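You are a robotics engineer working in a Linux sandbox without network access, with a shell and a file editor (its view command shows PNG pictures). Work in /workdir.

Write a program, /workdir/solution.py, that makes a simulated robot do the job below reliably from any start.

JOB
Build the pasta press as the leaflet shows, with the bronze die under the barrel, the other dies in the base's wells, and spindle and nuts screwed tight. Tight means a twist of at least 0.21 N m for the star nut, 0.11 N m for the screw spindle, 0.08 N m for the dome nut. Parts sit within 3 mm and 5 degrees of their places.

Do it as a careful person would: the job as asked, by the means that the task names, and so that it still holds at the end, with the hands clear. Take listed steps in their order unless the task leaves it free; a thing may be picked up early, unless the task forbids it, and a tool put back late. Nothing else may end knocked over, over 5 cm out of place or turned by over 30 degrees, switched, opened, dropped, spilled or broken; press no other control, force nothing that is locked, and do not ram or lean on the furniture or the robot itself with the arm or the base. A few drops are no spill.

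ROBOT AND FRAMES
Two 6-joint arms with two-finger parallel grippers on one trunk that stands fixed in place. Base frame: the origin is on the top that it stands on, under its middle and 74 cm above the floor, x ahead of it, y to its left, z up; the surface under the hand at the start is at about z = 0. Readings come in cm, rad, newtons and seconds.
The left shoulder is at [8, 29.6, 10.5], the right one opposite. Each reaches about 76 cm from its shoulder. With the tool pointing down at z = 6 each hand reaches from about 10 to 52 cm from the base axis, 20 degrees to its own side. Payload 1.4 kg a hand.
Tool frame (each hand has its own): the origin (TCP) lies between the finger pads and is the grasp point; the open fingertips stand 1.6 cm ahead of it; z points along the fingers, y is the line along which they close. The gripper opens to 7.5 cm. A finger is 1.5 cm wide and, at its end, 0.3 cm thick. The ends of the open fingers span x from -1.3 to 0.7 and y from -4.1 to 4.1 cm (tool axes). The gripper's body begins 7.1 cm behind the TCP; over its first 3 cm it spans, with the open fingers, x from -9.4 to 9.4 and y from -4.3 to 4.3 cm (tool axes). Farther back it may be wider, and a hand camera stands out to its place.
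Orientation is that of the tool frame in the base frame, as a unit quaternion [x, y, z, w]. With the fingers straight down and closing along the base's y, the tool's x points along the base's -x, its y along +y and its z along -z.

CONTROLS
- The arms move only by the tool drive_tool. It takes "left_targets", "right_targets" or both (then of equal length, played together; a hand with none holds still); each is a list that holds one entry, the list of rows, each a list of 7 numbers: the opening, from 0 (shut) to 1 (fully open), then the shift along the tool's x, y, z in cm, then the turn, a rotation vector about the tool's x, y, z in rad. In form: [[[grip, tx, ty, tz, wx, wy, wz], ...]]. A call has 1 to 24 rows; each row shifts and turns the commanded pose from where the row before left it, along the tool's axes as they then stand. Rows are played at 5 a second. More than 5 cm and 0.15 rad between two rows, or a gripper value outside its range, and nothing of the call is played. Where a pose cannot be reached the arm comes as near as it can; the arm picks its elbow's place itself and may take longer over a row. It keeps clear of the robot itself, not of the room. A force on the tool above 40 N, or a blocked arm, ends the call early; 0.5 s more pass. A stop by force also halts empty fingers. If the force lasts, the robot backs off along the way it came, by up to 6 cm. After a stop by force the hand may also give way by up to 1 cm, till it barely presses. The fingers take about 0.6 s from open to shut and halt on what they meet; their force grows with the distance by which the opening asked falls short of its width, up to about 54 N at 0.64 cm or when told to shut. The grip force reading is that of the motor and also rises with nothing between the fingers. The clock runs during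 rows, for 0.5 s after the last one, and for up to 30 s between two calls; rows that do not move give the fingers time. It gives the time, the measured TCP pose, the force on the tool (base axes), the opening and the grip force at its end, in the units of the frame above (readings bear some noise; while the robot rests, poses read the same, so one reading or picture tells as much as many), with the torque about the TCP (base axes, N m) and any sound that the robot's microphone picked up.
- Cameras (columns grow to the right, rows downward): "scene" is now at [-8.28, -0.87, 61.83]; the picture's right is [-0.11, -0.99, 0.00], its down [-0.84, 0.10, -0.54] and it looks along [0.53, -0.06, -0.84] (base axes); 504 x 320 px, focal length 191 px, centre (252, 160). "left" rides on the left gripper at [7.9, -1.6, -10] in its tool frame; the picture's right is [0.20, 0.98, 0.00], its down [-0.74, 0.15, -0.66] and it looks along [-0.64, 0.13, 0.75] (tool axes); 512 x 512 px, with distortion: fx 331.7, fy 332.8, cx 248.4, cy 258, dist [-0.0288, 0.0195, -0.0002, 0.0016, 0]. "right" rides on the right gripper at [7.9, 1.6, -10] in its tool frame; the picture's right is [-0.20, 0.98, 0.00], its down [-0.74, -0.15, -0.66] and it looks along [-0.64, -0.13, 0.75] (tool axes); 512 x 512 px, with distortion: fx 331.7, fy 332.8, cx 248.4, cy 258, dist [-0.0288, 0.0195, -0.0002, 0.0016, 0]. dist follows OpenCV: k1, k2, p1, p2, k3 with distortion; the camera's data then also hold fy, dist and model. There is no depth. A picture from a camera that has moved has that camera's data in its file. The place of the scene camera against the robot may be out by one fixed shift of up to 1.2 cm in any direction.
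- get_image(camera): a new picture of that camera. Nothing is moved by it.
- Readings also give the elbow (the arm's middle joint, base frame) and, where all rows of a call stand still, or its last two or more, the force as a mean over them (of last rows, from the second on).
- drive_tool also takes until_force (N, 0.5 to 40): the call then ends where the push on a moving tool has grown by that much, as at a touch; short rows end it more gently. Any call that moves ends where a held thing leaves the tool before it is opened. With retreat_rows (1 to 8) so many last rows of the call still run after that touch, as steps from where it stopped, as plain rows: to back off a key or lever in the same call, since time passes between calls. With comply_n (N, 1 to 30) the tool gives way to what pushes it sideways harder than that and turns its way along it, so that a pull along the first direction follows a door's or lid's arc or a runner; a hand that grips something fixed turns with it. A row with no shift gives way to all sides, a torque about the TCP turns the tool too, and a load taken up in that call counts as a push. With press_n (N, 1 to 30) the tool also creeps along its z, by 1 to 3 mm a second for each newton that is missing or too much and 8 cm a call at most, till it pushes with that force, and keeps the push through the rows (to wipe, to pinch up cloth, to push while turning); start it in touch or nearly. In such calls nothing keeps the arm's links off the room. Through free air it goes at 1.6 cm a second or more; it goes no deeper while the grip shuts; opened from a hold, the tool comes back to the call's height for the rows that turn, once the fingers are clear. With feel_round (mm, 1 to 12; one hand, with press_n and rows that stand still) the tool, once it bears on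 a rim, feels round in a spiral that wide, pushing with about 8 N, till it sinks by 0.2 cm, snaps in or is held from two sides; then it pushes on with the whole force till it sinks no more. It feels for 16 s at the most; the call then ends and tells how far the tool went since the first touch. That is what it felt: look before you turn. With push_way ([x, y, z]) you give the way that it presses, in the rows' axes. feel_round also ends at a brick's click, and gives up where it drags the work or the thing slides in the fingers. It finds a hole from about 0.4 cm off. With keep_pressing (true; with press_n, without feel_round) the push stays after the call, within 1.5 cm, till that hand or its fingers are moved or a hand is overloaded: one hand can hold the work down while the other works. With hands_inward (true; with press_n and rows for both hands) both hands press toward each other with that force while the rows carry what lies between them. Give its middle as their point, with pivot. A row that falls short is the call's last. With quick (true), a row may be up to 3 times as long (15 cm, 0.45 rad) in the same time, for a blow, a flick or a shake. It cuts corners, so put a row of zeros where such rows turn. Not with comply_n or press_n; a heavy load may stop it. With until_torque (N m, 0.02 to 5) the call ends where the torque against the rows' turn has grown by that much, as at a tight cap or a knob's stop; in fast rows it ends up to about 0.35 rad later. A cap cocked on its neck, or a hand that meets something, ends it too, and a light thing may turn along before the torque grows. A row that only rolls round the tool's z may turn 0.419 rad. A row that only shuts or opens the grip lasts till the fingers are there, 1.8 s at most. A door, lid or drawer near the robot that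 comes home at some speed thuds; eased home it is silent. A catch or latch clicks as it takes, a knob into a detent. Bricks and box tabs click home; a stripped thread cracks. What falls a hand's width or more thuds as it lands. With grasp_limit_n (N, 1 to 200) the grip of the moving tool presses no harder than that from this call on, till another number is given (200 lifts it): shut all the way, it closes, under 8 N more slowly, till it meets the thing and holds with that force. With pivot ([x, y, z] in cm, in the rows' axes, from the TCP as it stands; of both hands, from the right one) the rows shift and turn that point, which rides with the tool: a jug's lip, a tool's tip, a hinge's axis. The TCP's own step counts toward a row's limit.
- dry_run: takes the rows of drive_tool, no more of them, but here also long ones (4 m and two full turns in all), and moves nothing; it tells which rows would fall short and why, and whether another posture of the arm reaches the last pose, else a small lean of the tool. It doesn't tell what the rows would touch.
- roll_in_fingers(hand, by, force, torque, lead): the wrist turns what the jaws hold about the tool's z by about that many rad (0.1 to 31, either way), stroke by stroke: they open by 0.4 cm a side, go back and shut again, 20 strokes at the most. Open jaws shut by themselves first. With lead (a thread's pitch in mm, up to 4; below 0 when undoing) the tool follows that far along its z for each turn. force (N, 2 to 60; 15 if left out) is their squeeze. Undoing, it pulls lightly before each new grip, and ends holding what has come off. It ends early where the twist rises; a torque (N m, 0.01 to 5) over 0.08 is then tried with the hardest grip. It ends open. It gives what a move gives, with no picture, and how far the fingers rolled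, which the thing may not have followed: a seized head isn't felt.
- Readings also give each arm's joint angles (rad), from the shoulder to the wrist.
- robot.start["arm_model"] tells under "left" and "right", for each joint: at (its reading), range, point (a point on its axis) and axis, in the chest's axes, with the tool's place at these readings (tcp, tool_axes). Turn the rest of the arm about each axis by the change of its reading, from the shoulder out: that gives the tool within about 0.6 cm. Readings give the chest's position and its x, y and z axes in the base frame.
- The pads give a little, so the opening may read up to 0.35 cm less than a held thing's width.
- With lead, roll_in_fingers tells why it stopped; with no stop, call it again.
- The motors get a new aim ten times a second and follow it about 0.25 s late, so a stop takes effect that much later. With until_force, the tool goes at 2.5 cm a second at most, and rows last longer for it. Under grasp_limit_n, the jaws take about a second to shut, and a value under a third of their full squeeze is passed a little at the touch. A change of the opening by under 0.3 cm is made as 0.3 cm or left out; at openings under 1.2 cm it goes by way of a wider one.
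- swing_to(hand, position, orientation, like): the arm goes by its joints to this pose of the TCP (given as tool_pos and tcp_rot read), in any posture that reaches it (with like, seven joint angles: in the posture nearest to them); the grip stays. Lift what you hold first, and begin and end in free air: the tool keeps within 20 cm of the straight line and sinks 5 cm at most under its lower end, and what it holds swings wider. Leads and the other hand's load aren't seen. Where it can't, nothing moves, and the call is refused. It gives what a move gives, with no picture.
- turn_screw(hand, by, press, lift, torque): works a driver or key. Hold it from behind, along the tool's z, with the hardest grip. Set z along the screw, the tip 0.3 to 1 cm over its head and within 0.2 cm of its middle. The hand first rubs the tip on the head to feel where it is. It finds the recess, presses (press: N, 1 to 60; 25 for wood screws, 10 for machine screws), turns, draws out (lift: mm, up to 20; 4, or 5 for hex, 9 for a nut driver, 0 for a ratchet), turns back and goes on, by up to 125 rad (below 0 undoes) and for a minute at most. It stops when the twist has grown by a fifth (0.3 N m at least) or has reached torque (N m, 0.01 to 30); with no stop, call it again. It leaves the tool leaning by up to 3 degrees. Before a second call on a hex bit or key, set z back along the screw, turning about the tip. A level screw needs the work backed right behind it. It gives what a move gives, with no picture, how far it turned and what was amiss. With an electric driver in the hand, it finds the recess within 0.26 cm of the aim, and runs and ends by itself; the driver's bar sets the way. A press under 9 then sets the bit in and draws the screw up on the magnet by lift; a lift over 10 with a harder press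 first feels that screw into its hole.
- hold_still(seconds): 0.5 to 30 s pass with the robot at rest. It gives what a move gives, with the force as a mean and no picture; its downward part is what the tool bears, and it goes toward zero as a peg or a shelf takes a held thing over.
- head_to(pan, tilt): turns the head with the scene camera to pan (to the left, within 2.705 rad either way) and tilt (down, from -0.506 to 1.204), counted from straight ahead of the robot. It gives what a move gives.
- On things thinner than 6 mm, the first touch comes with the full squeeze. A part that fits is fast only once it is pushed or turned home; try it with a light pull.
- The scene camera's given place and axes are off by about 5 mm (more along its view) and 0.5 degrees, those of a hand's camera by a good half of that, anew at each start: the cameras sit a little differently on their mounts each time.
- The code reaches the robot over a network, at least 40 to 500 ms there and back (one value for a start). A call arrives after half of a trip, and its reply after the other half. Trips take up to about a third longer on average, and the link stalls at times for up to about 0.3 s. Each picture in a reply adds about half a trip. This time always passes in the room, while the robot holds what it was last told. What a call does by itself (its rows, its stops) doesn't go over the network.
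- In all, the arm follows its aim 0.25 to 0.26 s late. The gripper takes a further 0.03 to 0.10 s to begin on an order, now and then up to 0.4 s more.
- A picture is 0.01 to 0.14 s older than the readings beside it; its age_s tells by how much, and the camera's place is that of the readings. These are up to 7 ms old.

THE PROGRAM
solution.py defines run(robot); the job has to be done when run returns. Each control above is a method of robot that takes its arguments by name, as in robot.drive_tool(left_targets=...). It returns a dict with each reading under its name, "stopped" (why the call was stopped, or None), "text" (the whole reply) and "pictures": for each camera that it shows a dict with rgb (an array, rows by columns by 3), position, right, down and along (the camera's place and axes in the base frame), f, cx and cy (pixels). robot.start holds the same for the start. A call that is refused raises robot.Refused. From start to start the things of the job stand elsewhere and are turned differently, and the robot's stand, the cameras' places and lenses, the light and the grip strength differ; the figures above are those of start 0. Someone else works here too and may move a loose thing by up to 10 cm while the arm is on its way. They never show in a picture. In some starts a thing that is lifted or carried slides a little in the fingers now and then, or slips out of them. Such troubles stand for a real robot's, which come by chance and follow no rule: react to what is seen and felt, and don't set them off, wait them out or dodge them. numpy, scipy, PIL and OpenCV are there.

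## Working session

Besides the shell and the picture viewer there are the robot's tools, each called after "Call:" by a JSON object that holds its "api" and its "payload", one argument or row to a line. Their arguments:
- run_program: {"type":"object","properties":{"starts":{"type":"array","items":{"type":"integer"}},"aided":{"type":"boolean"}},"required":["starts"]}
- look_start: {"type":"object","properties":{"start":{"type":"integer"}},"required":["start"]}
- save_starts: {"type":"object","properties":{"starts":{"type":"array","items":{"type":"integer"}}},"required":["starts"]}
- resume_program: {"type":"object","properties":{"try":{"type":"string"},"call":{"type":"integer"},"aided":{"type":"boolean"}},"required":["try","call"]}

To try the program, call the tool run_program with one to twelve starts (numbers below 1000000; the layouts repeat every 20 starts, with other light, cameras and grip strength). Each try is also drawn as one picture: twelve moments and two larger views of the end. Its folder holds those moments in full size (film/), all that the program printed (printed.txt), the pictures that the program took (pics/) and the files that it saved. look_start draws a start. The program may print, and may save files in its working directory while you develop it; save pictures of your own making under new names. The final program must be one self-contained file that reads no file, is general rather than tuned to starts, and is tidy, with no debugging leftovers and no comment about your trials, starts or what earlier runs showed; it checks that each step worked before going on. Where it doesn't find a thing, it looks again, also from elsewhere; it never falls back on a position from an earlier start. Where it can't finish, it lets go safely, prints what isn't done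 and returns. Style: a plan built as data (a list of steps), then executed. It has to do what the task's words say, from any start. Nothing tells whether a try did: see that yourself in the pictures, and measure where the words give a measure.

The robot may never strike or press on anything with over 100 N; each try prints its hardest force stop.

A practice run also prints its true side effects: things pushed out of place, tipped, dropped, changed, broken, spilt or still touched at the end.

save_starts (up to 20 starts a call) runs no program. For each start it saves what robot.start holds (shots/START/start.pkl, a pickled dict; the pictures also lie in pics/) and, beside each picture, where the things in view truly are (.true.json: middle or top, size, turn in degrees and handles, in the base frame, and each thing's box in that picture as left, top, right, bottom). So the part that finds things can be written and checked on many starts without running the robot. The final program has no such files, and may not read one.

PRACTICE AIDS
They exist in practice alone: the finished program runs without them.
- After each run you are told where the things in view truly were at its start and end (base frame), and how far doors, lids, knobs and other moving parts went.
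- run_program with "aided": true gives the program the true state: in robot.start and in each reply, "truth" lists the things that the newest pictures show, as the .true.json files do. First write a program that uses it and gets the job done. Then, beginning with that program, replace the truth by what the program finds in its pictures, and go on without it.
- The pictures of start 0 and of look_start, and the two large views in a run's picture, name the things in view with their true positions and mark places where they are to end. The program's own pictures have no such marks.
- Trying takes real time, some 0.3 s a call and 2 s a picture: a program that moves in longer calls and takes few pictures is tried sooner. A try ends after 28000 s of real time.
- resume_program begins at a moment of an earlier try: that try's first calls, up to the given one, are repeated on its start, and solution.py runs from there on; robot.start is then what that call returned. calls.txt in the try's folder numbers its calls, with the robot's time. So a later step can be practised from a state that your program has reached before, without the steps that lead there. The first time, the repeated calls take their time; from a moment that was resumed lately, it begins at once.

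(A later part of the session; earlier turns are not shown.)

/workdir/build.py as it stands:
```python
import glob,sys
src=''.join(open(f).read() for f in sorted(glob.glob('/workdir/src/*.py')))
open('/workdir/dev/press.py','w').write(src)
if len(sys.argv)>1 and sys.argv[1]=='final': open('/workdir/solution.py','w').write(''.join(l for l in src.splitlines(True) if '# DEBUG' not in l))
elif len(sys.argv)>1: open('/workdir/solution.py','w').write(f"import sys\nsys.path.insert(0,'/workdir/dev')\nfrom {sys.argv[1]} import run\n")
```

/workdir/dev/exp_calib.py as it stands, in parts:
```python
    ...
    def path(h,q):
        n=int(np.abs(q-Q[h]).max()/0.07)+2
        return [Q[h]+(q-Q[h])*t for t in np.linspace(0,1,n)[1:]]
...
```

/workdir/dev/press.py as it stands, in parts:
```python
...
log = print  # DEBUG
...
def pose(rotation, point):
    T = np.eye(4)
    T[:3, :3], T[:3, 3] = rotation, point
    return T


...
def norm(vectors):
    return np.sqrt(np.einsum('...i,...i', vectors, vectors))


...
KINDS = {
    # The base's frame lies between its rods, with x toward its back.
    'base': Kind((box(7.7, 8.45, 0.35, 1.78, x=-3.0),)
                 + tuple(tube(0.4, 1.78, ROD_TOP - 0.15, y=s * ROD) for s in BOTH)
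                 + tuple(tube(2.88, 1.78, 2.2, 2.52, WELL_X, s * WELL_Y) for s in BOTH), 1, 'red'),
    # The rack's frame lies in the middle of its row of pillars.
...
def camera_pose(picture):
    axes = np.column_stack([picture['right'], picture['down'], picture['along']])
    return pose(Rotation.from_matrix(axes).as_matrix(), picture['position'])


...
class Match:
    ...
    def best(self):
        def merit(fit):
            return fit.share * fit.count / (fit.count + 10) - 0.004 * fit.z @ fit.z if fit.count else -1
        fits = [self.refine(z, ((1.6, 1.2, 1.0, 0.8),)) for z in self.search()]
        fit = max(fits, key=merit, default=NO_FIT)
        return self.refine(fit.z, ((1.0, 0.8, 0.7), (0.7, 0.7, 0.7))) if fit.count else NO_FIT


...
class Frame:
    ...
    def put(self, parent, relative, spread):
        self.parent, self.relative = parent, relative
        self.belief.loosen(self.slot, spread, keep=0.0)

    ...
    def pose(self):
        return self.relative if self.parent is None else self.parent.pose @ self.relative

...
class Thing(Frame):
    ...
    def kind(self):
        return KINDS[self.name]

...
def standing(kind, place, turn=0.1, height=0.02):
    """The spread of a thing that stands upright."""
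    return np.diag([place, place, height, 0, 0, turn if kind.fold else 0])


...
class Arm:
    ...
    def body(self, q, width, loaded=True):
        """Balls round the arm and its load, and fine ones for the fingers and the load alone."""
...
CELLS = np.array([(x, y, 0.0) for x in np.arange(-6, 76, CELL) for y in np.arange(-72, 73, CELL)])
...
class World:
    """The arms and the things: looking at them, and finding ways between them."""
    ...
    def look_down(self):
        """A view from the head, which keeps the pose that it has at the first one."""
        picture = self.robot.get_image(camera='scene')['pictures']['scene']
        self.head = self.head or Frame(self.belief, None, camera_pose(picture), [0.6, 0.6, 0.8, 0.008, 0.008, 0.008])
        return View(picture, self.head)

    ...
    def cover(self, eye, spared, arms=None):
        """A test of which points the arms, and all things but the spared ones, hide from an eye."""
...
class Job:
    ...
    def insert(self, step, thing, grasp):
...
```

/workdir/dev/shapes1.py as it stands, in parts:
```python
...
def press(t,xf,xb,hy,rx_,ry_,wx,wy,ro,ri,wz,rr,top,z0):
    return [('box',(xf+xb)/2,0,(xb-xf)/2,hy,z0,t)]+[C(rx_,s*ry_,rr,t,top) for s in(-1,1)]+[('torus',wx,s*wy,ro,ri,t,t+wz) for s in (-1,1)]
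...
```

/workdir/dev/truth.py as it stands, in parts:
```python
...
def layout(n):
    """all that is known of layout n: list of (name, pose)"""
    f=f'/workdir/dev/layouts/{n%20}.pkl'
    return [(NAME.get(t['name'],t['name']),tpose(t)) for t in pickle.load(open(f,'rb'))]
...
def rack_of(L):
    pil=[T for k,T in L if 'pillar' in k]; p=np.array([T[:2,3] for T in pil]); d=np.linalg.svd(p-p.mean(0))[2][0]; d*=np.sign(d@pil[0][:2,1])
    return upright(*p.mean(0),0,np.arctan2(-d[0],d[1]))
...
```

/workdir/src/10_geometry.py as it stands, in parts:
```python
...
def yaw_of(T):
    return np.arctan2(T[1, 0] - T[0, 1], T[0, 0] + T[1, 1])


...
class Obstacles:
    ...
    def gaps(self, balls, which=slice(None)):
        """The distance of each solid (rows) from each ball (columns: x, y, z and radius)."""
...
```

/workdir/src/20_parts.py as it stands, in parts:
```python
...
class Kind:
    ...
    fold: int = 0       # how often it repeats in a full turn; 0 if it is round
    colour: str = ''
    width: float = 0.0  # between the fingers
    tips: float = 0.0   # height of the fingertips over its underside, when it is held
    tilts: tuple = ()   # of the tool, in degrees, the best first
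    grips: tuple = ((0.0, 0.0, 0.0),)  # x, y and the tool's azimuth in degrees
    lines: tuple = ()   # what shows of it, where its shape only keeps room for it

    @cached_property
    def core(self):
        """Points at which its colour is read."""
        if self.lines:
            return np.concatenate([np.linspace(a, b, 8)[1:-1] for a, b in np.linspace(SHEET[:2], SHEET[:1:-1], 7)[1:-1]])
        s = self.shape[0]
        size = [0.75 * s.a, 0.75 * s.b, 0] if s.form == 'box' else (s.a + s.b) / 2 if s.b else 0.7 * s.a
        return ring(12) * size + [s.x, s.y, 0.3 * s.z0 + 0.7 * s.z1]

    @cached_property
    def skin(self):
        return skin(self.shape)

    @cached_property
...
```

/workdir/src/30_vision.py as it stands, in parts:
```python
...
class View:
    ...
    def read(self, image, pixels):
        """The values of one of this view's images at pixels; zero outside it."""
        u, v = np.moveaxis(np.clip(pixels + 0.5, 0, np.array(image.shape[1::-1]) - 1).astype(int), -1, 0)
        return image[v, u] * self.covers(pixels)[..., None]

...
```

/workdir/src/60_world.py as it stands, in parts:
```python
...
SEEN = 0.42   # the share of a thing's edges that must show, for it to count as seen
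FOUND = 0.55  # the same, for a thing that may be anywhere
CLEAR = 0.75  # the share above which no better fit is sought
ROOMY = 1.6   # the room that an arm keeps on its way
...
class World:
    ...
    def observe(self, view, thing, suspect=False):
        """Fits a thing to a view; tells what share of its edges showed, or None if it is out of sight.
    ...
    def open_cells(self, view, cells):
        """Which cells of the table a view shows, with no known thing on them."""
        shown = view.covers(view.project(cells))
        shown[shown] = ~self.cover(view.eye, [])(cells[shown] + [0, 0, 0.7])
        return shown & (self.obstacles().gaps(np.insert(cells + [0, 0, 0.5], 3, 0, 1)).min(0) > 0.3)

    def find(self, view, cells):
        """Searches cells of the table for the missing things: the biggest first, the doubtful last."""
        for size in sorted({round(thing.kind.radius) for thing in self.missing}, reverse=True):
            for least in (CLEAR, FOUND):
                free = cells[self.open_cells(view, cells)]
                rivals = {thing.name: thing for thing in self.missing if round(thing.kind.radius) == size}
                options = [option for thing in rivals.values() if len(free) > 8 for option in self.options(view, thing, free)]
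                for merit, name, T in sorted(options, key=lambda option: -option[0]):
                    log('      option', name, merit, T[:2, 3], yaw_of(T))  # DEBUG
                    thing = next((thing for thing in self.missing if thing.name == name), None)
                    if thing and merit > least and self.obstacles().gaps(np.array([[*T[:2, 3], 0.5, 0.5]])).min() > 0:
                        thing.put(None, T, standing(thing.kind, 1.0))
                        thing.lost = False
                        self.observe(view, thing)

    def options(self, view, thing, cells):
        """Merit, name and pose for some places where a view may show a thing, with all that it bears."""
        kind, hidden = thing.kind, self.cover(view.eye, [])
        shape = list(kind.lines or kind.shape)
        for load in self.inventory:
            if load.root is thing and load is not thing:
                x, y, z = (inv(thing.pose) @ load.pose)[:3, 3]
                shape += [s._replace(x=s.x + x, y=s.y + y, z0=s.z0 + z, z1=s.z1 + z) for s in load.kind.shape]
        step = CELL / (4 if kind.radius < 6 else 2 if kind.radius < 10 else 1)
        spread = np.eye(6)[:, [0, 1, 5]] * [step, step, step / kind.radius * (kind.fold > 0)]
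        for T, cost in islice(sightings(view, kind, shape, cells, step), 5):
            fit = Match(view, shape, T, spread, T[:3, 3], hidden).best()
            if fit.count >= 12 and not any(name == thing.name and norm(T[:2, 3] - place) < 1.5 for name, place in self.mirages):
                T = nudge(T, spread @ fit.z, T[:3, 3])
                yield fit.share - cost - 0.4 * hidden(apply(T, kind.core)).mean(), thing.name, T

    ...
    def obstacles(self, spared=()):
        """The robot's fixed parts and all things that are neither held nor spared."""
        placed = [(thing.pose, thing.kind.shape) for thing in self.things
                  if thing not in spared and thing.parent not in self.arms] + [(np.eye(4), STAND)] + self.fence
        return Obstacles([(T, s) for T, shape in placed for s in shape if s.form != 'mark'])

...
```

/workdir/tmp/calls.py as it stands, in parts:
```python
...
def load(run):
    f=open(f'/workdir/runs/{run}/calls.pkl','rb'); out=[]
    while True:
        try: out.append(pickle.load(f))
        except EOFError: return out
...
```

```bash
cd /workdir && awk '/^104/{f=1} /^105/{f=0} f' tmp/o1.txt | grep "wood\|rack" | head -12; awk '/^106/{f=1} /^107/{f=0} f' tmp/o1.txt | grep "white\|piston" | head -20; awk '/^109/{f=1} f' tmp/o1.txt | grep "white\|piston" | head -20; python3 - <<'E'
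import cv2,numpy as np
cv2.imwrite('/workdir/tmp/m0.png',np.vstack([np.hstack([cv2.imread(f'/workdir/tmp/w/det{n}.png')[100:560,100:908] for n in r]) for r in ((104,105),(108,109))]))
E
```

```text
104 34s .97 .87 .81 .90 .85 .98 .94 .94 .98 .95 .79 .75 .95 ['MISSING rack']
            sight wood 0.32 0.00 38.00 32.00 3.74 [0.94 0.75 0.53]
            sight wood 0.26 0.01 42.00 34.00 3.22 [0.93 0.77 0.57]
            sight wood 0.22 0.01 38.00 42.00 2.34 [0.95 0.76 0.54]
            sight wood 0.22 0.01 24.00 -58.00 -1.83 [0.69 0.61 0.49]
            sight wood 0.21 0.06 -4.00 36.00 4.07 [0.71 0.69 0.69]
          option rack 0.52 [38.37 32.44] -2.60
          option rack 0.47 [43.03 30.79] -3.02
          option rack 0.44 [41.53 39.39] 2.55
          option rack 0.17 [ 23.4  -57.78] -1.56
          option rack 0.16 [-3.81 36.74] -2.06
            sight wood 0.32 0.00 38.00 32.00 3.74 [0.93 0.75 0.53]
106 33s .87 .86 .87 .87 .92 .86 .95 .65 .88 .00 .00 .84 .65 .66 ['WRONG piston 15.5 45 at [ 40.64 -13.48]', 'WRONG white die 14.0 64 at [ 26.84 -16.79]', 'WRONG star nut 24.3 -3 at [48.85 62.46]']
            sight white 0.40 0.00 26.25 -16.75 -0.45 [1.1  1.12 1.14]
            sight white 0.23 0.00 39.75 -12.75 -0.26 [1.21 1.21 1.21]
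            sight white 0.22 0.04 -4.25 -13.25 -1.29 [1.05 1.05 1.05]
            sight white 0.17 0.01 19.25 54.25 1.11 [1.09 1.09 1.1 ]
            sight white 0.14 0.10 17.75 -1.75 -0.06 [1.01 1.02 1.02]
            sight white 0.61 0.04 41.25 -13.25 -0.26 [1.28 1.3  1.32]
            sight white 0.51 0.00 26.75 -16.75 -0.44 [1.14 1.15 1.18]
            sight white 0.32 0.00 19.25 54.25 1.11 [1.09 1.09 1.1 ]
            sight white 0.31 0.01 -4.25 -12.75 -1.28 [1.08 1.09 1.09]
            sight white 0.24 0.00 31.75 65.25 1.02 [1.13 1.11 1.11]
          option white die 0.88 [ 26.84 -16.79] -0.44
          option piston 0.87 [ 26.13 -16.58] -0.45
          option white die 0.82 [ 41.13 -13.08] -0.26
          option piston 0.65 [ 40.16 -12.76] -0.26
          option white die 0.59 [ -4.06 -12.64] -1.28
          option piston 0.51 [ -4.28 -13.19] -1.29
          option piston 0.41 [18.67 -2.05] -0.06
          option piston 0.15 [19.44 54.14] 1.11
            sight white 0.23 0.00 39.75 -12.75 -0.26 [1.21 1.21 1.21]
109 32s .95 .88 .84 .97 .92 .87 .89 .78 .96 .98 .99 .63 .94 ['WRONG piston 12.6 12 at [23.85 -7.99]', 'WRONG white die 10.3 50 at [ 17.01 -17.12]', 'WRONG star nut 75.6 -25 at [ 31.29 -26.74]', 'MISSING star nut']
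            sight white 0.47 0.00 16.75 -16.75 -0.58 [1.13 1.16 1.16]
            sight white 0.29 0.01 23.75 -8.25 -0.25 [1.23 1.25 1.29]
            sight white 0.14 0.00 36.75 23.25 0.48 [1.08 1.1  1.11]
            sight white 0.14 0.00 19.75 1.25 0.05 [1.09 1.1  1.11]
            sight white 0.13 0.03 16.75 41.75 1.03 [1.04 1.06 1.08]
            sight white 0.65 0.00 24.25 -8.25 -0.24 [1.2  1.21 1.22]
            sight white 0.48 0.00 17.25 -17.25 -0.59 [1.13 1.17 1.17]
            sight white 0.26 0.07 17.25 -41.25 -1.01 [1.03 1.03 1.04]
            sight white 0.21 0.01 36.25 21.75 0.46 [1.08 1.09 1.1 ]
            sight white 0.20 0.05 34.75 7.75 0.18 [1.04 1.05 1.04]
          option white die 0.96 [ 16.86 -17.01] -0.59
          option piston 0.94 [ 16.61 -16.89] -0.58
          option white die 0.85 [24.1  -8.09] -0.24
          option piston 0.78 [23.71 -7.9 ] -0.25
          option white die 0.57 [ 17.23 -41.29] -1.01
          option piston 0.45 [16.68 41.5 ] 1.03
          option piston 0.42 [19.29  1.19] 0.05
          option white die 0.41 [36.26 21.85] 0.46
          option white die 0.40 [34.88  7.54] 0.18
```

View /workdir/tmp/m0.png

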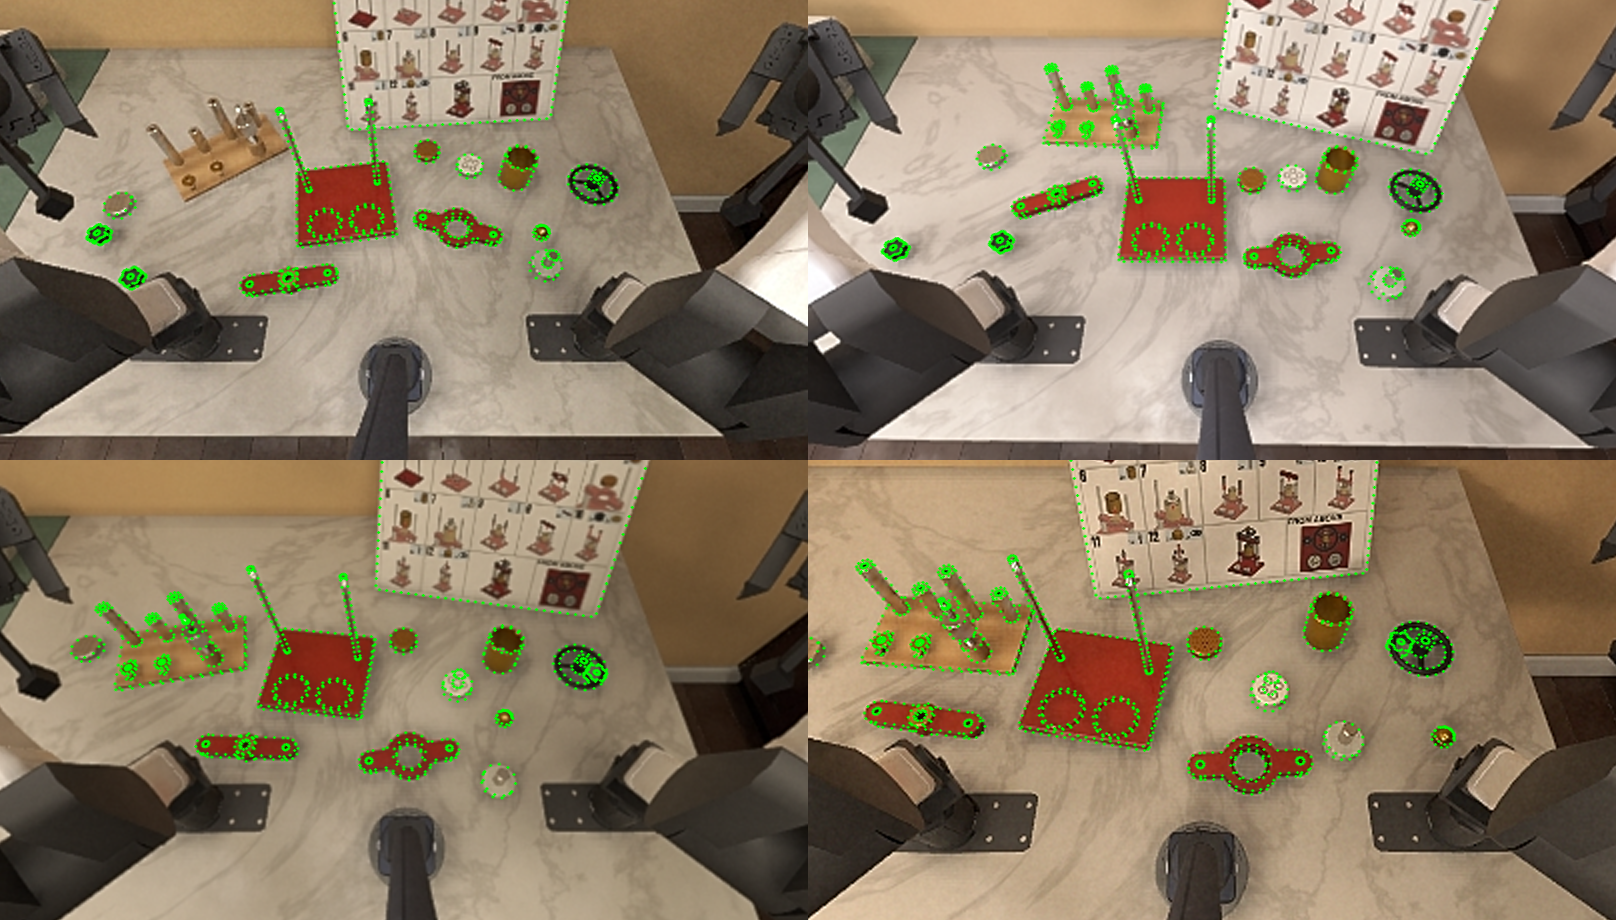

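```bash
cd /workdir && python3 - <<'E'
p='src/60_world.py'; s=open(p).read()
a=s.index("    def find(self"); b=s.index("    def options(self")
s=s[:a]+'''    def find(self, view, cells):
        """Searches cells of the table for the missing things, the biggest first."""
        least = FOUND_AFAR if view.camera is self.head else FOUND
        for size in sorted({thing.kind.size for thing in self.missing}, reverse=True):
            free = cells[self.open_cells(view, cells)]
            rivals = {thing.name: thing for thing in self.missing if thing.kind.size == size}
            options = [option for thing in rivals.values() if len(free) > 8 for option in self.options(view, thing, free)]
            for merit, name, T in sorted(options, key=lambda option: -option[0]):
                log('      option', name, merit, T[:2, 3], yaw_of(T))  # DEBUG
                thing = next((thing for thing in self.missing if thing.name == name), None)
                if thing and merit > least and self.obstacles().gaps(np.array([[*T[:2, 3], 0.5, 1.2]])).min() > 0:
                    thing.put(None, T, standing(thing.kind, 1.0))
                    thing.lost = False
                    self.observe(view, thing)

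'''+s[b:]
s=s.replace("2 if kind.radius < 10 else 1)","2 if kind.radius < 20 else 1)")
s=s.replace("FOUND = 0.55  # the same, for a thing that may be anywhere\n","FOUND, FOUND_AFAR = 0.52, 0.67  # the same, for a thing that may be anywhere: from a hand and from the head\n")
open(p,'w').write(s)
p='src/20_parts.py'; s=open(p).read()
s=s.replace('''    @cached_property
    def radius(self):''','''    @cached_property
    def size(self):
        return round(np.hypot(self.radius, self.height / 2))

    @cached_property
    def radius(self):''')
open(p,'w').write(s)
E
python3 build.py && (python3 tmp/det.py p "range(200)" v > tmp/o1.txt & python3 tmp/det.py s "range(10,20)" v > tmp/o2.txt; wait; cat tmp/o1.txt tmp/o2.txt | grep -v "^   "); ls runs | head -80 | tr '\n' ' '; cat dev/collect.py
```

```text
100 38s .96 .87 .78 .71 .89 .74 .97 .90 .98 .85 .80 .79 .95 ['MISSING white die']
101 36s .78 .81 .81 .85 .93 .82 .83 .83 .88 .99 .98 .82 .71 .81 []
102 34s .94 .79 .82 .94 .95 .83 .89 .93 .86 .96 .00 .80 .94 ['MISSING star nut']
103 61s .86 .89 .91 .90 .95 .85 .94 .88 .85 .00 .00 .82 .96 ['MISSING star nut']
104 57s .97 .90 .87 .82 .90 .85 .98 .94 .93 .97 .95 .77 .75 .95 []
105 61s .00 .82 .80 .83 .85 .87 .90 .87 .90 .98 .99 .82 .75 .94 ['WRONG star nut 15.5 2 at [20.61 50.84]']
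106 49s .87 .86 .87 .86 .92 .86 .95 .87 .82 .00 .00 .83 .81 ['MISSING star nut']
107 61s .77 .89 .91 .88 .94 .87 .95 .93 .97 .99 .91 .77 .96 ['MISSING star nut']
108 48s .78 .85 .82 .78 .92 .76 .94 .93 .86 .99 .95 .95 ['MISSING star nut', 'MISSING star nut']
109 33s .95 .89 .84 .96 .92 .87 .89 .94 .85 .97 .99 .94 ['MISSING star nut', 'MISSING star nut']
10 39s .82 .88 .88 .84 .94 .87 .95 .93 .97 .99 .00 .74 .93 ['MISSING star nut']
11 27s .98 .82 .80 .80 .90 .76 .89 .97 .82 .78 .70 ['MISSING wheel', 'MISSING barrel', 'WRONG piston 17.3 71 at [ 53.51 -28.16]', 'MISSING white die', 'WRONG star nut 18.1 29 at [10.7  13.54]']
12 24s .83 .82 .85 .86 .90 .84 .87 .84 .94 .96 .81 .94 ['MISSING steel die', 'MISSING star nut']
13 40s .71 .84 .87 .90 .92 .87 .93 .88 .92 .00 .93 ['MISSING steel die', 'MISSING star nut', 'MISSING star nut']
14 40s .91 .78 .78 .85 .91 .77 .96 .87 .82 .99 .96 ['MISSING steel die', 'MISSING star nut', 'MISSING star nut']
15 47s .76 .87 .84 .85 .87 .84 .93 .89 .89 .94 .72 .90 ['MISSING steel die', 'MISSING star nut']
16 42s .77 .91 .89 .86 .94 .84 .95 .89 .83 .99 .73 ['MISSING steel die', 'MISSING star nut', 'MISSING dome nut']
17 31s .89 .87 .85 .87 .91 .85 .94 .87 .87 .96 .74 .89 ['MISSING steel die', 'MISSING star nut']
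18 40s .80 .78 .74 .78 .76 .81 .91 .84 .86 .92 .91 ['MISSING steel die', 'MISSING star nut', 'MISSING star nut']
19 36s .85 .88 .87 .92 .91 .82 .93 .88 .87 .98 .91 ['MISSING steel die', 'MISSING star nut', 'MISSING star nut']
002_start1 003_start1 004_start1 005_start1 005_start21 005_start41 006_start41 007_start41 008_start1 008_start13 008_start21 008_start40 008_start6 008_start9 009_start21 009_start6 010_start21 011_start100 011_start101 011_start102 011_start103 011_start104 011_start105 011_start106 011_start107 011_start108 011_start109 012_start100 013_start101 013_start121 014_start101 015_start101 016_start101 017_start101 017_start102 017_start104 018_start101 019_start101 020_start101 021_start101 022_start101 023_start101 024_start101 from press import *
import press
from harness import Logged
def truth_base(tr):
    b=[t for t in tr if t['name']=='press base'][0]
    return upright(*b['centre'][:2],0,np.radians(b['yaw']+90))@shift(x=3)
def run(robot):
    robot=Logged(robot)
    try: go(robot)
    finally: robot.save()
def go(robot):
    KINDS['leaflet']=Kind((box(10,25,0,30),),1); KINDS['unknown']=Kind((box(30,60,0,7),),1)
    w=World(robot); B=truth_base(robot.start['truth'])
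    base=w.add('base',None,B,[.5,.5,0,0,0,.03])
    for a in w.arms: a.rise()
    w.add('leaflet',None,B@shift(17,-22),np.zeros(6)); w.add('unknown',None,B@shift(-5,0),np.zeros(6))
    KINDS['tall']=Kind((box(9,13,0,13),),1)
    pil=[t for t in robot.start['truth'] if 'pillar' in t['name']]
    w.add('tall',None,upright(*np.mean([t['centre'][:2] for t in pil],0),0,np.radians(pil[0]['yaw']+90))@shift(-3),np.zeros(6))
    for a in w.arms: w.travel(a,a.rest)
    robot.head_to(pan=0.0,tilt=1.05); robot.get_image(camera='scene')
    for a,spots in zip(w.arms,[[(4,38),(6,18),(-16,16),(-15,36)],[(0,-36),(2,-14),(-16,-16),(-15,-36)]]):
        for s in spots:
            p=apply(B,[*s,1.]); pts=p+np.concatenate([ring(8)*8,[[0,0,0]]])
            try:
                q=w.vantage(a,pts,(24,42),lambda eye:(eye[2]-p[2])/norm(eye-p)**1.5,w.all('unknown')+w.all('tall'),[w.other(a).q])
                w.travel(a,q); robot.get_image(camera=a.name); print(a.name,s,q.round(2),a.camera.pose[:3,3].round())
            except Trouble as e: print(s,e)
        robot.get_image(camera='scene')
        w.travel(a,a.rest)
```

```bash
cd /workdir
cat > tmp/wall.py <<'E'
import sys,pickle; sys.path.insert(0,'/workdir/dev')
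from press import *
from truth import *
np.set_printoptions(precision=1,suppress=True,linewidth=200)
class C: pass
W={}
for n in range(20):
    st=pickle.load(open(f'/workdir/shots/{n}/start.pkl','rb')); p=st['pictures']['scene']; T=camera_pose(p)
    im=cv2.GaussianBlur(p['rgb'].astype(np.float32),(0,0),1.2); br=im[...,2]/(im[...,0]+1); ref=np.median(br[200:230,200:300]); lum=im[...,0]/np.median(im[200:230,200:300,0])
    tan=(br<ref*0.78)&(br>ref*0.45)&(lum>.5)&(im[...,1]>0.65*im[...,0]); tab=(abs(br/ref-1)<.1)&(lum>.5)
    v,u=np.nonzero(tan[:-6]&tab[6:]&np.roll(tan,6,0)[:-6]); v=v+3
    d=np.column_stack([(u+.5-p['cx'])/p['f'],(v+.5-p['cy'])/p['f'],np.ones(len(u))])@T[:3,:3].T; P=(T[:3,3]+d*(-T[2,3]/d[:,2:]))[:,:2]
    rng=np.random.default_rng(0); best=(0,)
    for _ in range(2000):
        a,b=P[rng.integers(len(P),size=2)]
        if norm(a-b)<15: continue
        nn=np.array([b[1]-a[1],a[0]-b[0]]); nn/=norm(nn); nn*=np.sign(nn@a); k=(abs((P-a)@nn)<1.2).sum()
        if k>best[0] and nn[0]>.3: best=(k,nn,nn@a)
    _,nn,c=best; W[n]=(nn,c); L=layout(n); L+=[('rack',rack_of(L))]
    far=max((T[:2,3]@nn+KINDS[k].radius*(k!='rack' and k!='base')+3*(k=='rack'),k) for k,T in L)
    class R: start=st
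    w=World(R); pk=[max((b[:,:2]@nn+b[:,3]).max() for b in a.body(q,7.5)) for a in w.arms for q in (a.rest,)]
    print(n,best[0],f'normal {np.degrees(np.arctan2(nn[1],nn[0])):.0f} dist {c:.0f} base yaw {np.degrees(yaw_of(dict(L)["base"])):.0f} gap to things {c-far[0]:.0f} {far[1]}; to parked',c-np.array(pk))
pickle.dump(W,open('/workdir/dev/walls.pkl','wb'))
E
python3 tmp/wall.py
```

```text
0 193 normal 22 dist 129 base yaw 31 gap to things 78 wheel; to parked [ 88.1 116.9]
1 418 normal -5 dist 111 base yaw 3 gap to things 30 leaflet; to parked [86.8 79.8]
2 248 normal -2 dist 119 base yaw -2 gap to things 70 rack; to parked [92.  88.9]
3 312 normal -5 dist 72 base yaw 1 gap to things 27 bronze die; to parked [47.  40.6]
4 342 normal 9 dist 109 base yaw 8 gap to things 55 short pillar; to parked [75.5 87.4]
5 275 normal -5 dist 73 base yaw 0 gap to things 20 rack; to parked [47.8 41.5]
6 251 normal -6 dist 112 base yaw 8 gap to things 66 wheel; to parked [87.8 79.7]
7 391 normal 10 dist 104 base yaw 15 gap to things 51 long pillar; to parked [69.2 82.5]
8 406 normal 0 dist 70 base yaw -7 gap to things 30 rack; to parked [41.5 41.9]
9 472 normal 10 dist 103 base yaw -10 gap to things 58 long pillar; to parked [68.2 81.2]
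10 423 normal -1 dist 72 base yaw -3 gap to things 25 rack; to parked [44.3 43.6]
11 175 normal 50 dist 26 base yaw 48 gap to things -11 rack; to parked [-26.5  36.8]Traceback (most recent call last):
  File "/workdir/tmp/wall.py", line 19, in <module>
    _,nn,c=best; W[n]=(nn,c); L=layout(n); L+=[('rack',rack_of(L))]
    ^^^^^^
ValueError: not enough values to unpack (expected 3, got 1)
```

```bash
cd /workdir && cat > tmp/wall.py <<'E'
import sys,pickle; sys.path.insert(0,'/workdir/dev')
import press; press.log=lambda *a:None
from press import *
from truth import *
np.set_printoptions(precision=1,suppress=True,linewidth=200)
W={}
for n in eval(sys.argv[1]):
    st=pickle.load(open(f'/workdir/shots/{n}/start.pkl','rb')); p=st['pictures']['scene']; T=camera_pose(p)
    class R:
        start=st
        def get_image(camera): return st
    w=World(R); view=w.look_down(); inv_=w.inventory; w.inventory=inv_[:1]+[t for t in inv_ if t.name=='x']; w.find(view,CELLS); leaf=w.inventory[0]
    L=layout(n); L+=[('rack',rack_of(L))]; by=yaw_of(dict(L)['base'])
    im=cv2.GaussianBlur(p['rgb'].astype(np.float32),(0,0),1.2); br=im[...,2]/(im[...,0]+1); ref=np.median(br[200:230,200:300]); lum=im[...,0]/np.median(im[200:230,200:300,0])
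    tan=(br<ref*0.8)&(br>ref*0.45)&(lum>.5)&(im[...,1]>0.65*im[...,0]); tab=(abs(br/ref-1)<.13)&(lum>.45)
    v,u=np.nonzero(tan[:-6]&tab[6:]&np.roll(tan,6,0)[:-6]); v=v+3
    def ground(u,v):
        d=np.column_stack([(u+.5-p['cx'])/p['f'],(v+.5-p['cy'])/p['f'],np.ones(len(u))])@T[:3,:3].T; return T[:3,3]+d*(-T[2,3]/d[:,2:])
    P=ground(u,v)[~w.cover(view.eye,[])(ground(u,v+5))][:,:2]; P=P[norm(P)<95]
    rng=np.random.default_rng(0); best=(0,np.array([1,0.]),99)
    for _ in range(3000):
        a,b=P[rng.integers(len(P),size=2)]
        if norm(a-b)<10: continue
        nn=np.array([b[1]-a[1],a[0]-b[0]]); nn/=norm(nn); nn*=np.sign(nn@a); k=(abs((P-a)@nn)<1.).sum()
        if k>best[0] and abs(np.arctan2(nn[1],nn[0])-by)<.5 and nn@a>40: best=(k,nn,nn@a)
    _,nn,c=best; pickle.dump((nn,c,None if leaf.lost else leaf.pose),open(f'/workdir/dev/layouts/room{n}.pkl','wb'))
    far=max((T[:2,3]@nn+KINDS[k].radius*(k!='rack' and k!='base')+3*(k=='rack'),k) for k,T in L if k!='leaflet')
    pk=[max((b[:,:2]@nn+b[:,3]).max() for b in a.body(q,7.5)) for a in w.arms for q in (a.rest,)]
    lt=[T[:2,3] for k,T in L if k=='leaflet']
    print(n,best[0],f'normal {np.degrees(np.arctan2(nn[1],nn[0])):.0f} dist {c:.0f} base yaw {np.degrees(by):.0f} gap to things {c-far[0]:.0f} {far[1]}; to parked',c-np.array(pk),'leaflet',leaf.pose[:2,3],f'{np.degrees(yaw_of(leaf.pose)):.0f}',lt,flush=True)
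E
python3 tmp/wall.py "range(10)" > tmp/o1.txt & python3 tmp/wall.py "range(10,20)" > tmp/o2.txt; wait; cat tmp/o1.txt tmp/o2.txt
```

```text
0 210 normal 41 dist 60 base yaw 31 gap to things 21 rack; to parked [11.  64.1] leaflet [ 68.1 -20.7] 26 []
1 292 normal 12 dist 41 base yaw 3 gap to things -11 rack; to parked [ 5.6 21.5] leaflet [ 44.6 -10.4] -4 [array([ 54.2, -11.9])]
2 152 normal -1 dist 75 base yaw -2 gap to things 26 rack; to parked [47.8 45.9] leaflet [ 48.1 -19.2] -10 []
3 373 normal 1 dist 75 base yaw 1 gap to things 27 rack; to parked [45.7 47.3] leaflet [ 46.6 -26.5] 12 []
4 189 normal 33 dist 46 base yaw 8 gap to things -14 rack; to parked [-0.1 42.8] leaflet [ 47.9 -11.3] 3 []
5 247 normal 0 dist 74 base yaw 0 gap to things 20 rack; to parked [45.9 46.1] leaflet [ 47.2 -19.4] -16 []
6 155 normal 7 dist 40 base yaw 8 gap to things -13 rack; to parked [ 7.5 16.9] leaflet [ 46.2 -10.4] -2 []
7 257 normal -1 dist 75 base yaw 15 gap to things 25 bronze die; to parked [47.1 46.2] leaflet [ 44.3 -23.4] 6 []
8 370 normal 0 dist 70 base yaw -7 gap to things 30 rack; to parked [41.5 41.7] leaflet [ 45.  -14.5] -9 []
9 155 normal 1 dist 70 base yaw -10 gap to things 30 rack; to parked [40.7 41.9] leaflet [41.9 -6.7] 7 []
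10 337 normal -1 dist 72 base yaw -3 gap to things 24 rack; to parked [44.  42.7] leaflet [ 47.3 -24.5] 1 []
11 96 normal 39 dist 62 base yaw 48 gap to things 21 short pillar; to parked [13.2 63.3] leaflet [ 69.1 -22.2] 40 []
12 0 normal 0 dist 99 base yaw -6 gap to things 43 short pillar; to parked [70.7 70.7] leaflet [ 44.5 -15.8] -5 []
13 225 normal 1 dist 73 base yaw 1 gap to things 27 steel die; to parked [44.2 45.4] leaflet [ 47.2 -23.4] 0 []
14 215 normal 29 dist 45 base yaw 1 gap to things -13 rack; to parked [ 1.3 39.1] leaflet [ 48.9 -16.7] -8 []
15 231 normal 15 dist 40 base yaw -10 gap to things -12 rack; to parked [ 3.2 22.4] leaflet [ 48.9 -21.1] 10 []
16 225 normal -0 dist 74 base yaw -6 gap to things 30 rack; to parked [46.2 46.1] leaflet [ 48.1 -24.3] 1 []
17 184 normal 7 dist 41 base yaw 10 gap to things -11 rack; to parked [ 8.3 17. ] leaflet [50.3 -9.3] -6 []
18 189 normal -1 dist 73 base yaw 8 gap to things 25 rack; to parked [45.8 44.6] leaflet [ 49.2 -18.5] -13 []
19 183 normal 25 dist 40 base yaw 0 gap to things -12 rack; to parked [-2.2 30.3] leaflet [ 50.1 -12.1] -2 []
```

```bash
cd /workdir && tail -60 runs/024_start101/log.txt | cut -c1-230; python3 - <<'E'
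import re,glob,numpy as np
from collections import defaultdict
S=defaultdict(list)
for r in ('019','020','021','023','024'):
    for l in open(f'/workdir/runs/{r}_start101/log.txt'):
        if ' look ' in l:
            for m in re.finditer(r'([a-z][a-z ]+?) (\d\.\d\d) d',l.split(' look ')[1].split(' ',1)[1]): S[m[1].strip()].append(float(m[2]))
for k,v in S.items(): print(k,len(v),np.percentile(v,[0,2,10,50,90]).round(2))
E
```

```text
 709 1547.7    approach [-0.42  0.07 -0.26]
 710 1547.7    look left base 0.69 d0.8; crosshead 0.81 d0.8; wheel 0.67 d0.8; spindle 0.69 d0.8; dome nut 0.78 d0.2; washer 0.70 d0.9; washer 0.77 d0.8
 711 1547.7    look right base 0.79 d0.1; crosshead 0.88 d0.1; wheel 0.84 d0.1; spindle 0.78 d0.1; dome nut 0.89 d0.4; washer 0.97 d0.1
 711 1547.7 miss [0.2 0.4 -0.2 mm 0.2 -0.4 3.0 deg] sd [0.3 0.2 0.2 mm 0.3 0.3 11.6 deg]
 712 1552.2 in 0.66
 713 1557.4 wiggled 0.66
 714 1557.4    look left base 0.71 d0.6; crosshead 0.78 d0.6; wheel 0.66 d0.6; spindle 0.62 d0.6; dome nut 0.77 d0.6; washer 0.67 d0.6; washer 0.71 d0.6
 715 1557.4    look right base 0.76 d0.4; crosshead 0.85 d0.4; wheel 0.82 d0.4; spindle 0.76 d0.4; dome nut 0.87 d1.8; washer 0.87 d0.4
 715 1557.4 seen [-1.0 -0.7 6.6 mm 0.2 1.1 6.6 deg]
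 717 1561.1    look left base 0.66 d0.4; crosshead 0.81 d0.5; wheel 0.69 d0.5; spindle 0.71 d0.5; dome nut 0.81 d1.1; washer 0.70 d0.5; washer 0.65 d0.4
 718 1561.1    look right base 0.74 d0.2; crosshead 0.86 d0.3; wheel 0.81 d0.3; spindle 0.68 d0.2; dome nut 0.89 d0.8; washer 0.98 d0.2
 719 1566.2    approach [ 0.21  0.52 -6.7 ]
 720 1568.7    approach [-1.5   0.74 -6.18]
 721 1571.2    approach [-1.51  1.05 -5.87]
 722 1571.2    look left base 0.73 d0.4; crosshead 0.84 d0.4; wheel 0.66 d0.3; spindle 0.67 d0.4; dome nut 0.77 d0.8; washer 0.73 d0.4; washer 0.77 d0.4
 723 1571.2    look right base 0.77 d0.4; crosshead 0.87 d0.4; wheel 0.85 d0.4; spindle 0.79 d0.4; dome nut 0.82 d0.3; washer 0.98 d0.4
 723 1571.2 miss [1.2 -0.1 -7.0 mm -0.4 -1.3 -0.5 deg] sd [0.3 0.3 0.2 mm 0.3 0.4 9.4 deg]
 724 1576.1    approach [-1.57  0.59 -6.59]
 725 1578.6    approach [-1.57  1.28 -3.99]
 726 1581.1    approach [-1.96  1.38 -3.91]
 727 1581.1    look left base 0.67 d2.1; crosshead 0.50 d2.1; wheel 0.63 d2.1; spindle 0.64 d2.1; dome nut 0.76 d1.0; washer 0.68 d2.1; washer 0.67 d2.1
 728 1581.1    look right base 0.71 d0.7; crosshead 0.38 d0.7; wheel 0.52 d0.7; spindle 0.49 d0.7; dome nut 0.44 d0.9; washer 0.53 d0.7
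 728 1581.1 miss [1.6 -0.3 -6.3 mm -0.1 -1.2 -0.9 deg] sd [0.3 0.3 0.2 mm 0.3 0.4 8.8 deg]
 729 1585.9    approach [-2.19  1.18 -2.51]
 730 1588.4    approach [-2.01  1.88 -1.75]
 731 1590.9    approach [-2.4   2.   -1.42]
 732 1590.9    look left base 0.64 d0.7; crosshead 0.42 d0.7; wheel 0.28 d0.7; spindle 0.49 d0.7; dome nut 0.79 d0.4; washer 0.47 d0.7; washer 0.36 d0.7
 733 1590.9    look right base 0.56 d0.1; crosshead 0.35 d0.1; wheel 0.20 d0.1; spindle 0.33 d0.1; dome nut 0.81 d0.3; washer 0.28 d0.1
 733 1590.9 miss [2.5 -1.6 -0.5 mm 0.0 -0.1 0.2 deg] sd [0.5 0.3 0.2 mm 0.3 0.3 8.8 deg]
 734 1595.4 in 0.73
 735 1600.5 wiggled 0.71
 736 1600.5    look left base 0.72 d0.7; crosshead 0.79 d0.7; wheel 0.66 d0.7; spindle 0.67 d0.7; dome nut 0.78 d1.2; washer 0.74 d0.7; washer 0.62 d0.7
 737 1600.5    look right base 0.73 d0.6; crosshead 0.86 d0.6; wheel 0.81 d0.6; spindle 0.77 d0.6; dome nut 0.87 d1.0; washer 0.71 d0.6
 737 1600.5 seen [1.1 -0.3 6.7 mm -0.1 1.0 -2.4 deg]
 739 1604.2    look left base 0.52 d0.3; crosshead 0.52 d0.2; wheel 0.25 d0.2; spindle 0.32 d0.2; dome nut 0.76 d0.9; washer 0.28 d0.2; washer 0.27 d0.2
 740 1604.2    look right base 0.72 d0.1; crosshead 0.43 d0.1; wheel 0.25 d0.1; spindle 0.27 d0.1; dome nut 0.81 d0.8; washer 0.14 d0.1
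 741 1609.1    approach [-1.48  0.81 -0.84]
 742 1611.6    approach [-1.07  0.72 -0.43]
 743 1614.1    approach [-1.54  0.94 -0.33]
 744 1614.1    look left base 0.70 d0.4; crosshead 0.33 d0.4; wheel 0.28 d0.4; spindle 0.57 d0.4; dome nut 0.77 d0.4; washer 0.50 d0.4; washer 0.47 d0.4
 745 1614.1    look right base 0.50 d0.1; crosshead 0.32 d0.1; wheel 0.22 d0.1; spindle 0.40 d0.1; dome nut 0.81 d0.7; washer 0.34 d0.1
 745 1614.1 miss [0.8 -0.2 -1.0 mm -0.2 0.0 -0.5 deg] sd [0.4 0.3 0.2 mm 0.3 0.4 8.1 deg]
 746 1618.5 in 0.67
 747 1623.7 wiggled 0.65
 748 1623.7    look left base 0.69 d0.8; crosshead 0.74 d0.8; wheel 0.68 d0.8; spindle 0.66 d0.8; dome nut 0.79 d1.1; washer 0.68 d0.8; washer 0.64 d0.8
 749 1623.7    look right base 0.71 d0.2; crosshead 0.87 d0.2; wheel 0.81 d0.1; spindle 0.76 d0.2; dome nut 0.93 d1.0; washer 0.85 d0.2
 749 1623.7 seen [1.0 0.0 6.6 mm -0.2 0.9 -0.6 deg]
 750 1627.3 Traceback (most recent call last):
  File "/workdir/dev/exp_sp.py", line 54, in run
    step=PLAN[17]; screw(job,rob,step,*job.fetch(step),'dome nut',30); save(job,18)
                   ~~~~~^^^^^^^^^^^^^^^^^^^^^^^^^^^^^^^^^^^^^^^^^^^^^
  File "/workdir/dev/exp_sp.py", line 10, in screw
    eyes=job.present(step,thing,grasp); log('truth',tr(rob,name),job.height(step,thing)); save(job,('entered',thing,grasp,eyes))
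  File "/workdir/dev/press.py", line 1578, in present
    self.enter(step, arm, grasp.turn, eyes)
    ~~~~~~~~~~^^^^^^^^^^^^^^^^^^^^^^^^^^^^^
  File "/workdir/dev/press.py", line 1567, in enter
    raise Trouble(f'the {thing.name} does not go in')
press.Trouble: the dome nut does not go in

barrel 131 [0.49 0.67 0.81 0.86 0.94]
bronze die 19 [0.55 0.58 0.71 0.83 0.95]
white die 37 [0.67 0.67 0.7  0.78 0.9 ]
base 232 [0.35 0.56 0.69 0.83 0.94]
crosshead 162 [0.31 0.36 0.76 0.86 0.91]
rack 25 [0.71 0.71 0.75 0.91 0.96]
steel die 28 [0.62 0.63 0.66 0.74 0.86]
long pillar 127 [0.16 0.68 0.89 0.95 0.99]
short pillar 51 [0.69 0.73 0.77 0.91 0.98]
washer 182 [0.14 0.32 0.7  0.86 0.95]
spindle 90 [0.27 0.33 0.55 0.7  0.84]
die plate 94 [0.27 0.38 0.73 0.81 0.93]
piston 48 [0.51 0.54 0.6  0.71 0.83]
wheel 44 [0.2  0.22 0.28 0.67 0.85]
star nut 47 [0.22 0.33 0.58 0.8  0.89]
dome nut 37 [0.44 0.55 0.77 0.81 0.88]
```

```bash
cd /workdir && grep -h " check \| down \| seen " runs/019_start101/log.txt runs/020_start101/log.txt | cut -c1-100 | head -48; grep -h "stroke\|more" runs/024_start101/log.txt | cut -c1-140 | tail -12
```

```text
  44  126.7 seen [0.8 -0.4 -1.4 mm -1.3 -1.2 0.9 deg]
  47  129.0 check 0.94 [0.5 -0.3 0.9 mm -0.9 -0.7 0.0 deg]
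  77  209.1 seen [1.6 1.4 0.2 mm -0.7 0.1 -0.3 deg]
  80  211.4 check 0.92 [0.9 0.5 0.1 mm 0.6 -0.9 -0.0 deg]
 107  275.1 seen [0.2 -0.0 -66.4 mm 0.2 -0.7 0.1 deg]
 109  281.6 down [-0.3 0.1 1.7 mm 0.1 -0.2 0.5 deg]
 112  282.9 check 0.97 [-0.9 -1.1 0.4 mm 0.0 -0.3 -0.0 deg]
 155  379.1 seen [0.4 -0.1 -68.4 mm -0.8 0.3 0.4 deg]
 157  385.4 down [0.2 -0.3 -0.6 mm 0.1 -0.0 0.3 deg]
 160  386.7 check 0.98 [0.4 0.1 0.8 mm -0.2 0.3 0.0 deg]
 193  453.9 seen [4.9 -3.5 10.1 mm 0.2 -0.8 -0.0 deg]
 209  474.7 seen [0.4 -0.6 -0.1 mm 1.0 0.9 0.2 deg]
 211  483.7 down [-1.0 -0.1 0.9 mm 0.4 1.2 0.2 deg]
 214  485.0 check 0.80 [-0.2 -0.1 0.7 mm 0.1 -0.2 -0.2 deg]
 240  544.3 seen [-0.4 0.5 1.9 mm -0.8 -1.4 -0.1 deg]
 243  547.8 check 0.86 [-0.4 0.5 0.6 mm -0.4 -0.7 -0.0 deg]
 278  627.5 seen [-0.2 -2.6 3.5 mm -0.0 0.2 -0.0 deg]
 281  630.0 check 0.88 [-0.3 -2.3 -0.0 mm 0.2 0.2 -0.0 deg]
 312  696.4 seen [0.4 0.4 -0.9 mm -1.2 -1.2 -0.0 deg]
 314  701.8 down [-0.1 1.9 0.0 mm -0.4 0.1 -0.3 deg]
 317  703.0 check 0.89 [0.1 0.3 0.7 mm -1.7 0.5 -0.0 deg]
 344  760.1 seen [0.4 -0.1 0.1 mm 0.0 -0.0 0.1 deg]
 346  768.6 down [0.4 -0.3 0.5 mm -0.2 -0.4 0.2 deg]
 349  770.8 check 0.97 [0.4 -0.2 0.5 mm -0.0 0.2 0.0 deg]
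 370  811.7 seen [0.4 0.2 0.2 mm 0.3 0.1 0.2 deg]
 372  819.7 down [0.8 0.1 0.7 mm -0.4 -0.5 0.3 deg]
 375  821.0 check 0.99 [0.4 -0.6 0.5 mm -0.1 0.1 -0.0 deg]
 408  884.7 seen [-0.3 0.7 2.0 mm 1.2 -0.8 -0.4 deg]
 410  889.2 down [1.0 0.8 1.3 mm 0.4 -0.6 0.2 deg]
 413  890.5 check 0.91 [0.3 -0.1 0.4 mm -0.0 -0.1 -0.0 deg]
 446  954.4 seen [1.0 -0.1 1.4 mm -0.1 -0.3 -0.1 deg]
 448  958.4 down [-0.5 -0.4 -1.1 mm -0.0 -0.1 -0.1 deg]
 451  959.7 check 0.89 [-0.2 -0.4 -0.2 mm -0.0 0.7 0.0 deg]
 473 1002.0 seen [1.1 -0.2 -1.0 mm 0.2 0.6 0.1 deg]
 475 1005.8 down [0.3 -0.1 -1.3 mm 0.1 0.0 0.1 deg]
 478 1006.9 check 0.88 [0.4 -0.2 0.4 mm -0.1 0.9 -0.0 deg]
 586 1248.5 stroke 8 False 118.59 [-5.2, 1.4, -0.1] 0.07 3.12 []
 589 1260.0 stroke 9 False 118.52 [-6.6, 1.7, -0.4] 0.13 3.10 []
 593 1272.1 stroke 10 False 119.38 [-6.0, 1.5, 0.1] 0.09 3.10 []
 596 1283.2 stroke 11 False 119.26 [-6.6, 0.2, 0.5] 0.16 3.12 []
 602 1303.8 stroke 12 False 119.81 [-5.6, 0.4, 0.6] 0.09 3.12 []
 606 1316.0 stroke 13 False 118.70 [-5.4, 1.8, 0.1] 0.11 3.12 []
 609 1327.0 stroke 14 False 118.68 [-5.9, 0.9, 0.0] 0.13 3.10 []
 612 1338.5 stroke 15 False 118.53 [-5.2, 1.6, 0.0] 0.13 3.12 []
 616 1350.5 stroke 16 False 118.36 [-5.5, 1.9, 0.1] 0.15 3.12 []
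 619 1362.2 stroke 17 True 45.45 [-0.9, -0.5, 1.3] 0.24 3.10 []
 621 1364.5 more 0.21 0.51 3.10 []
 622 1365.6 more 0.68 0.85 3.10 []
```

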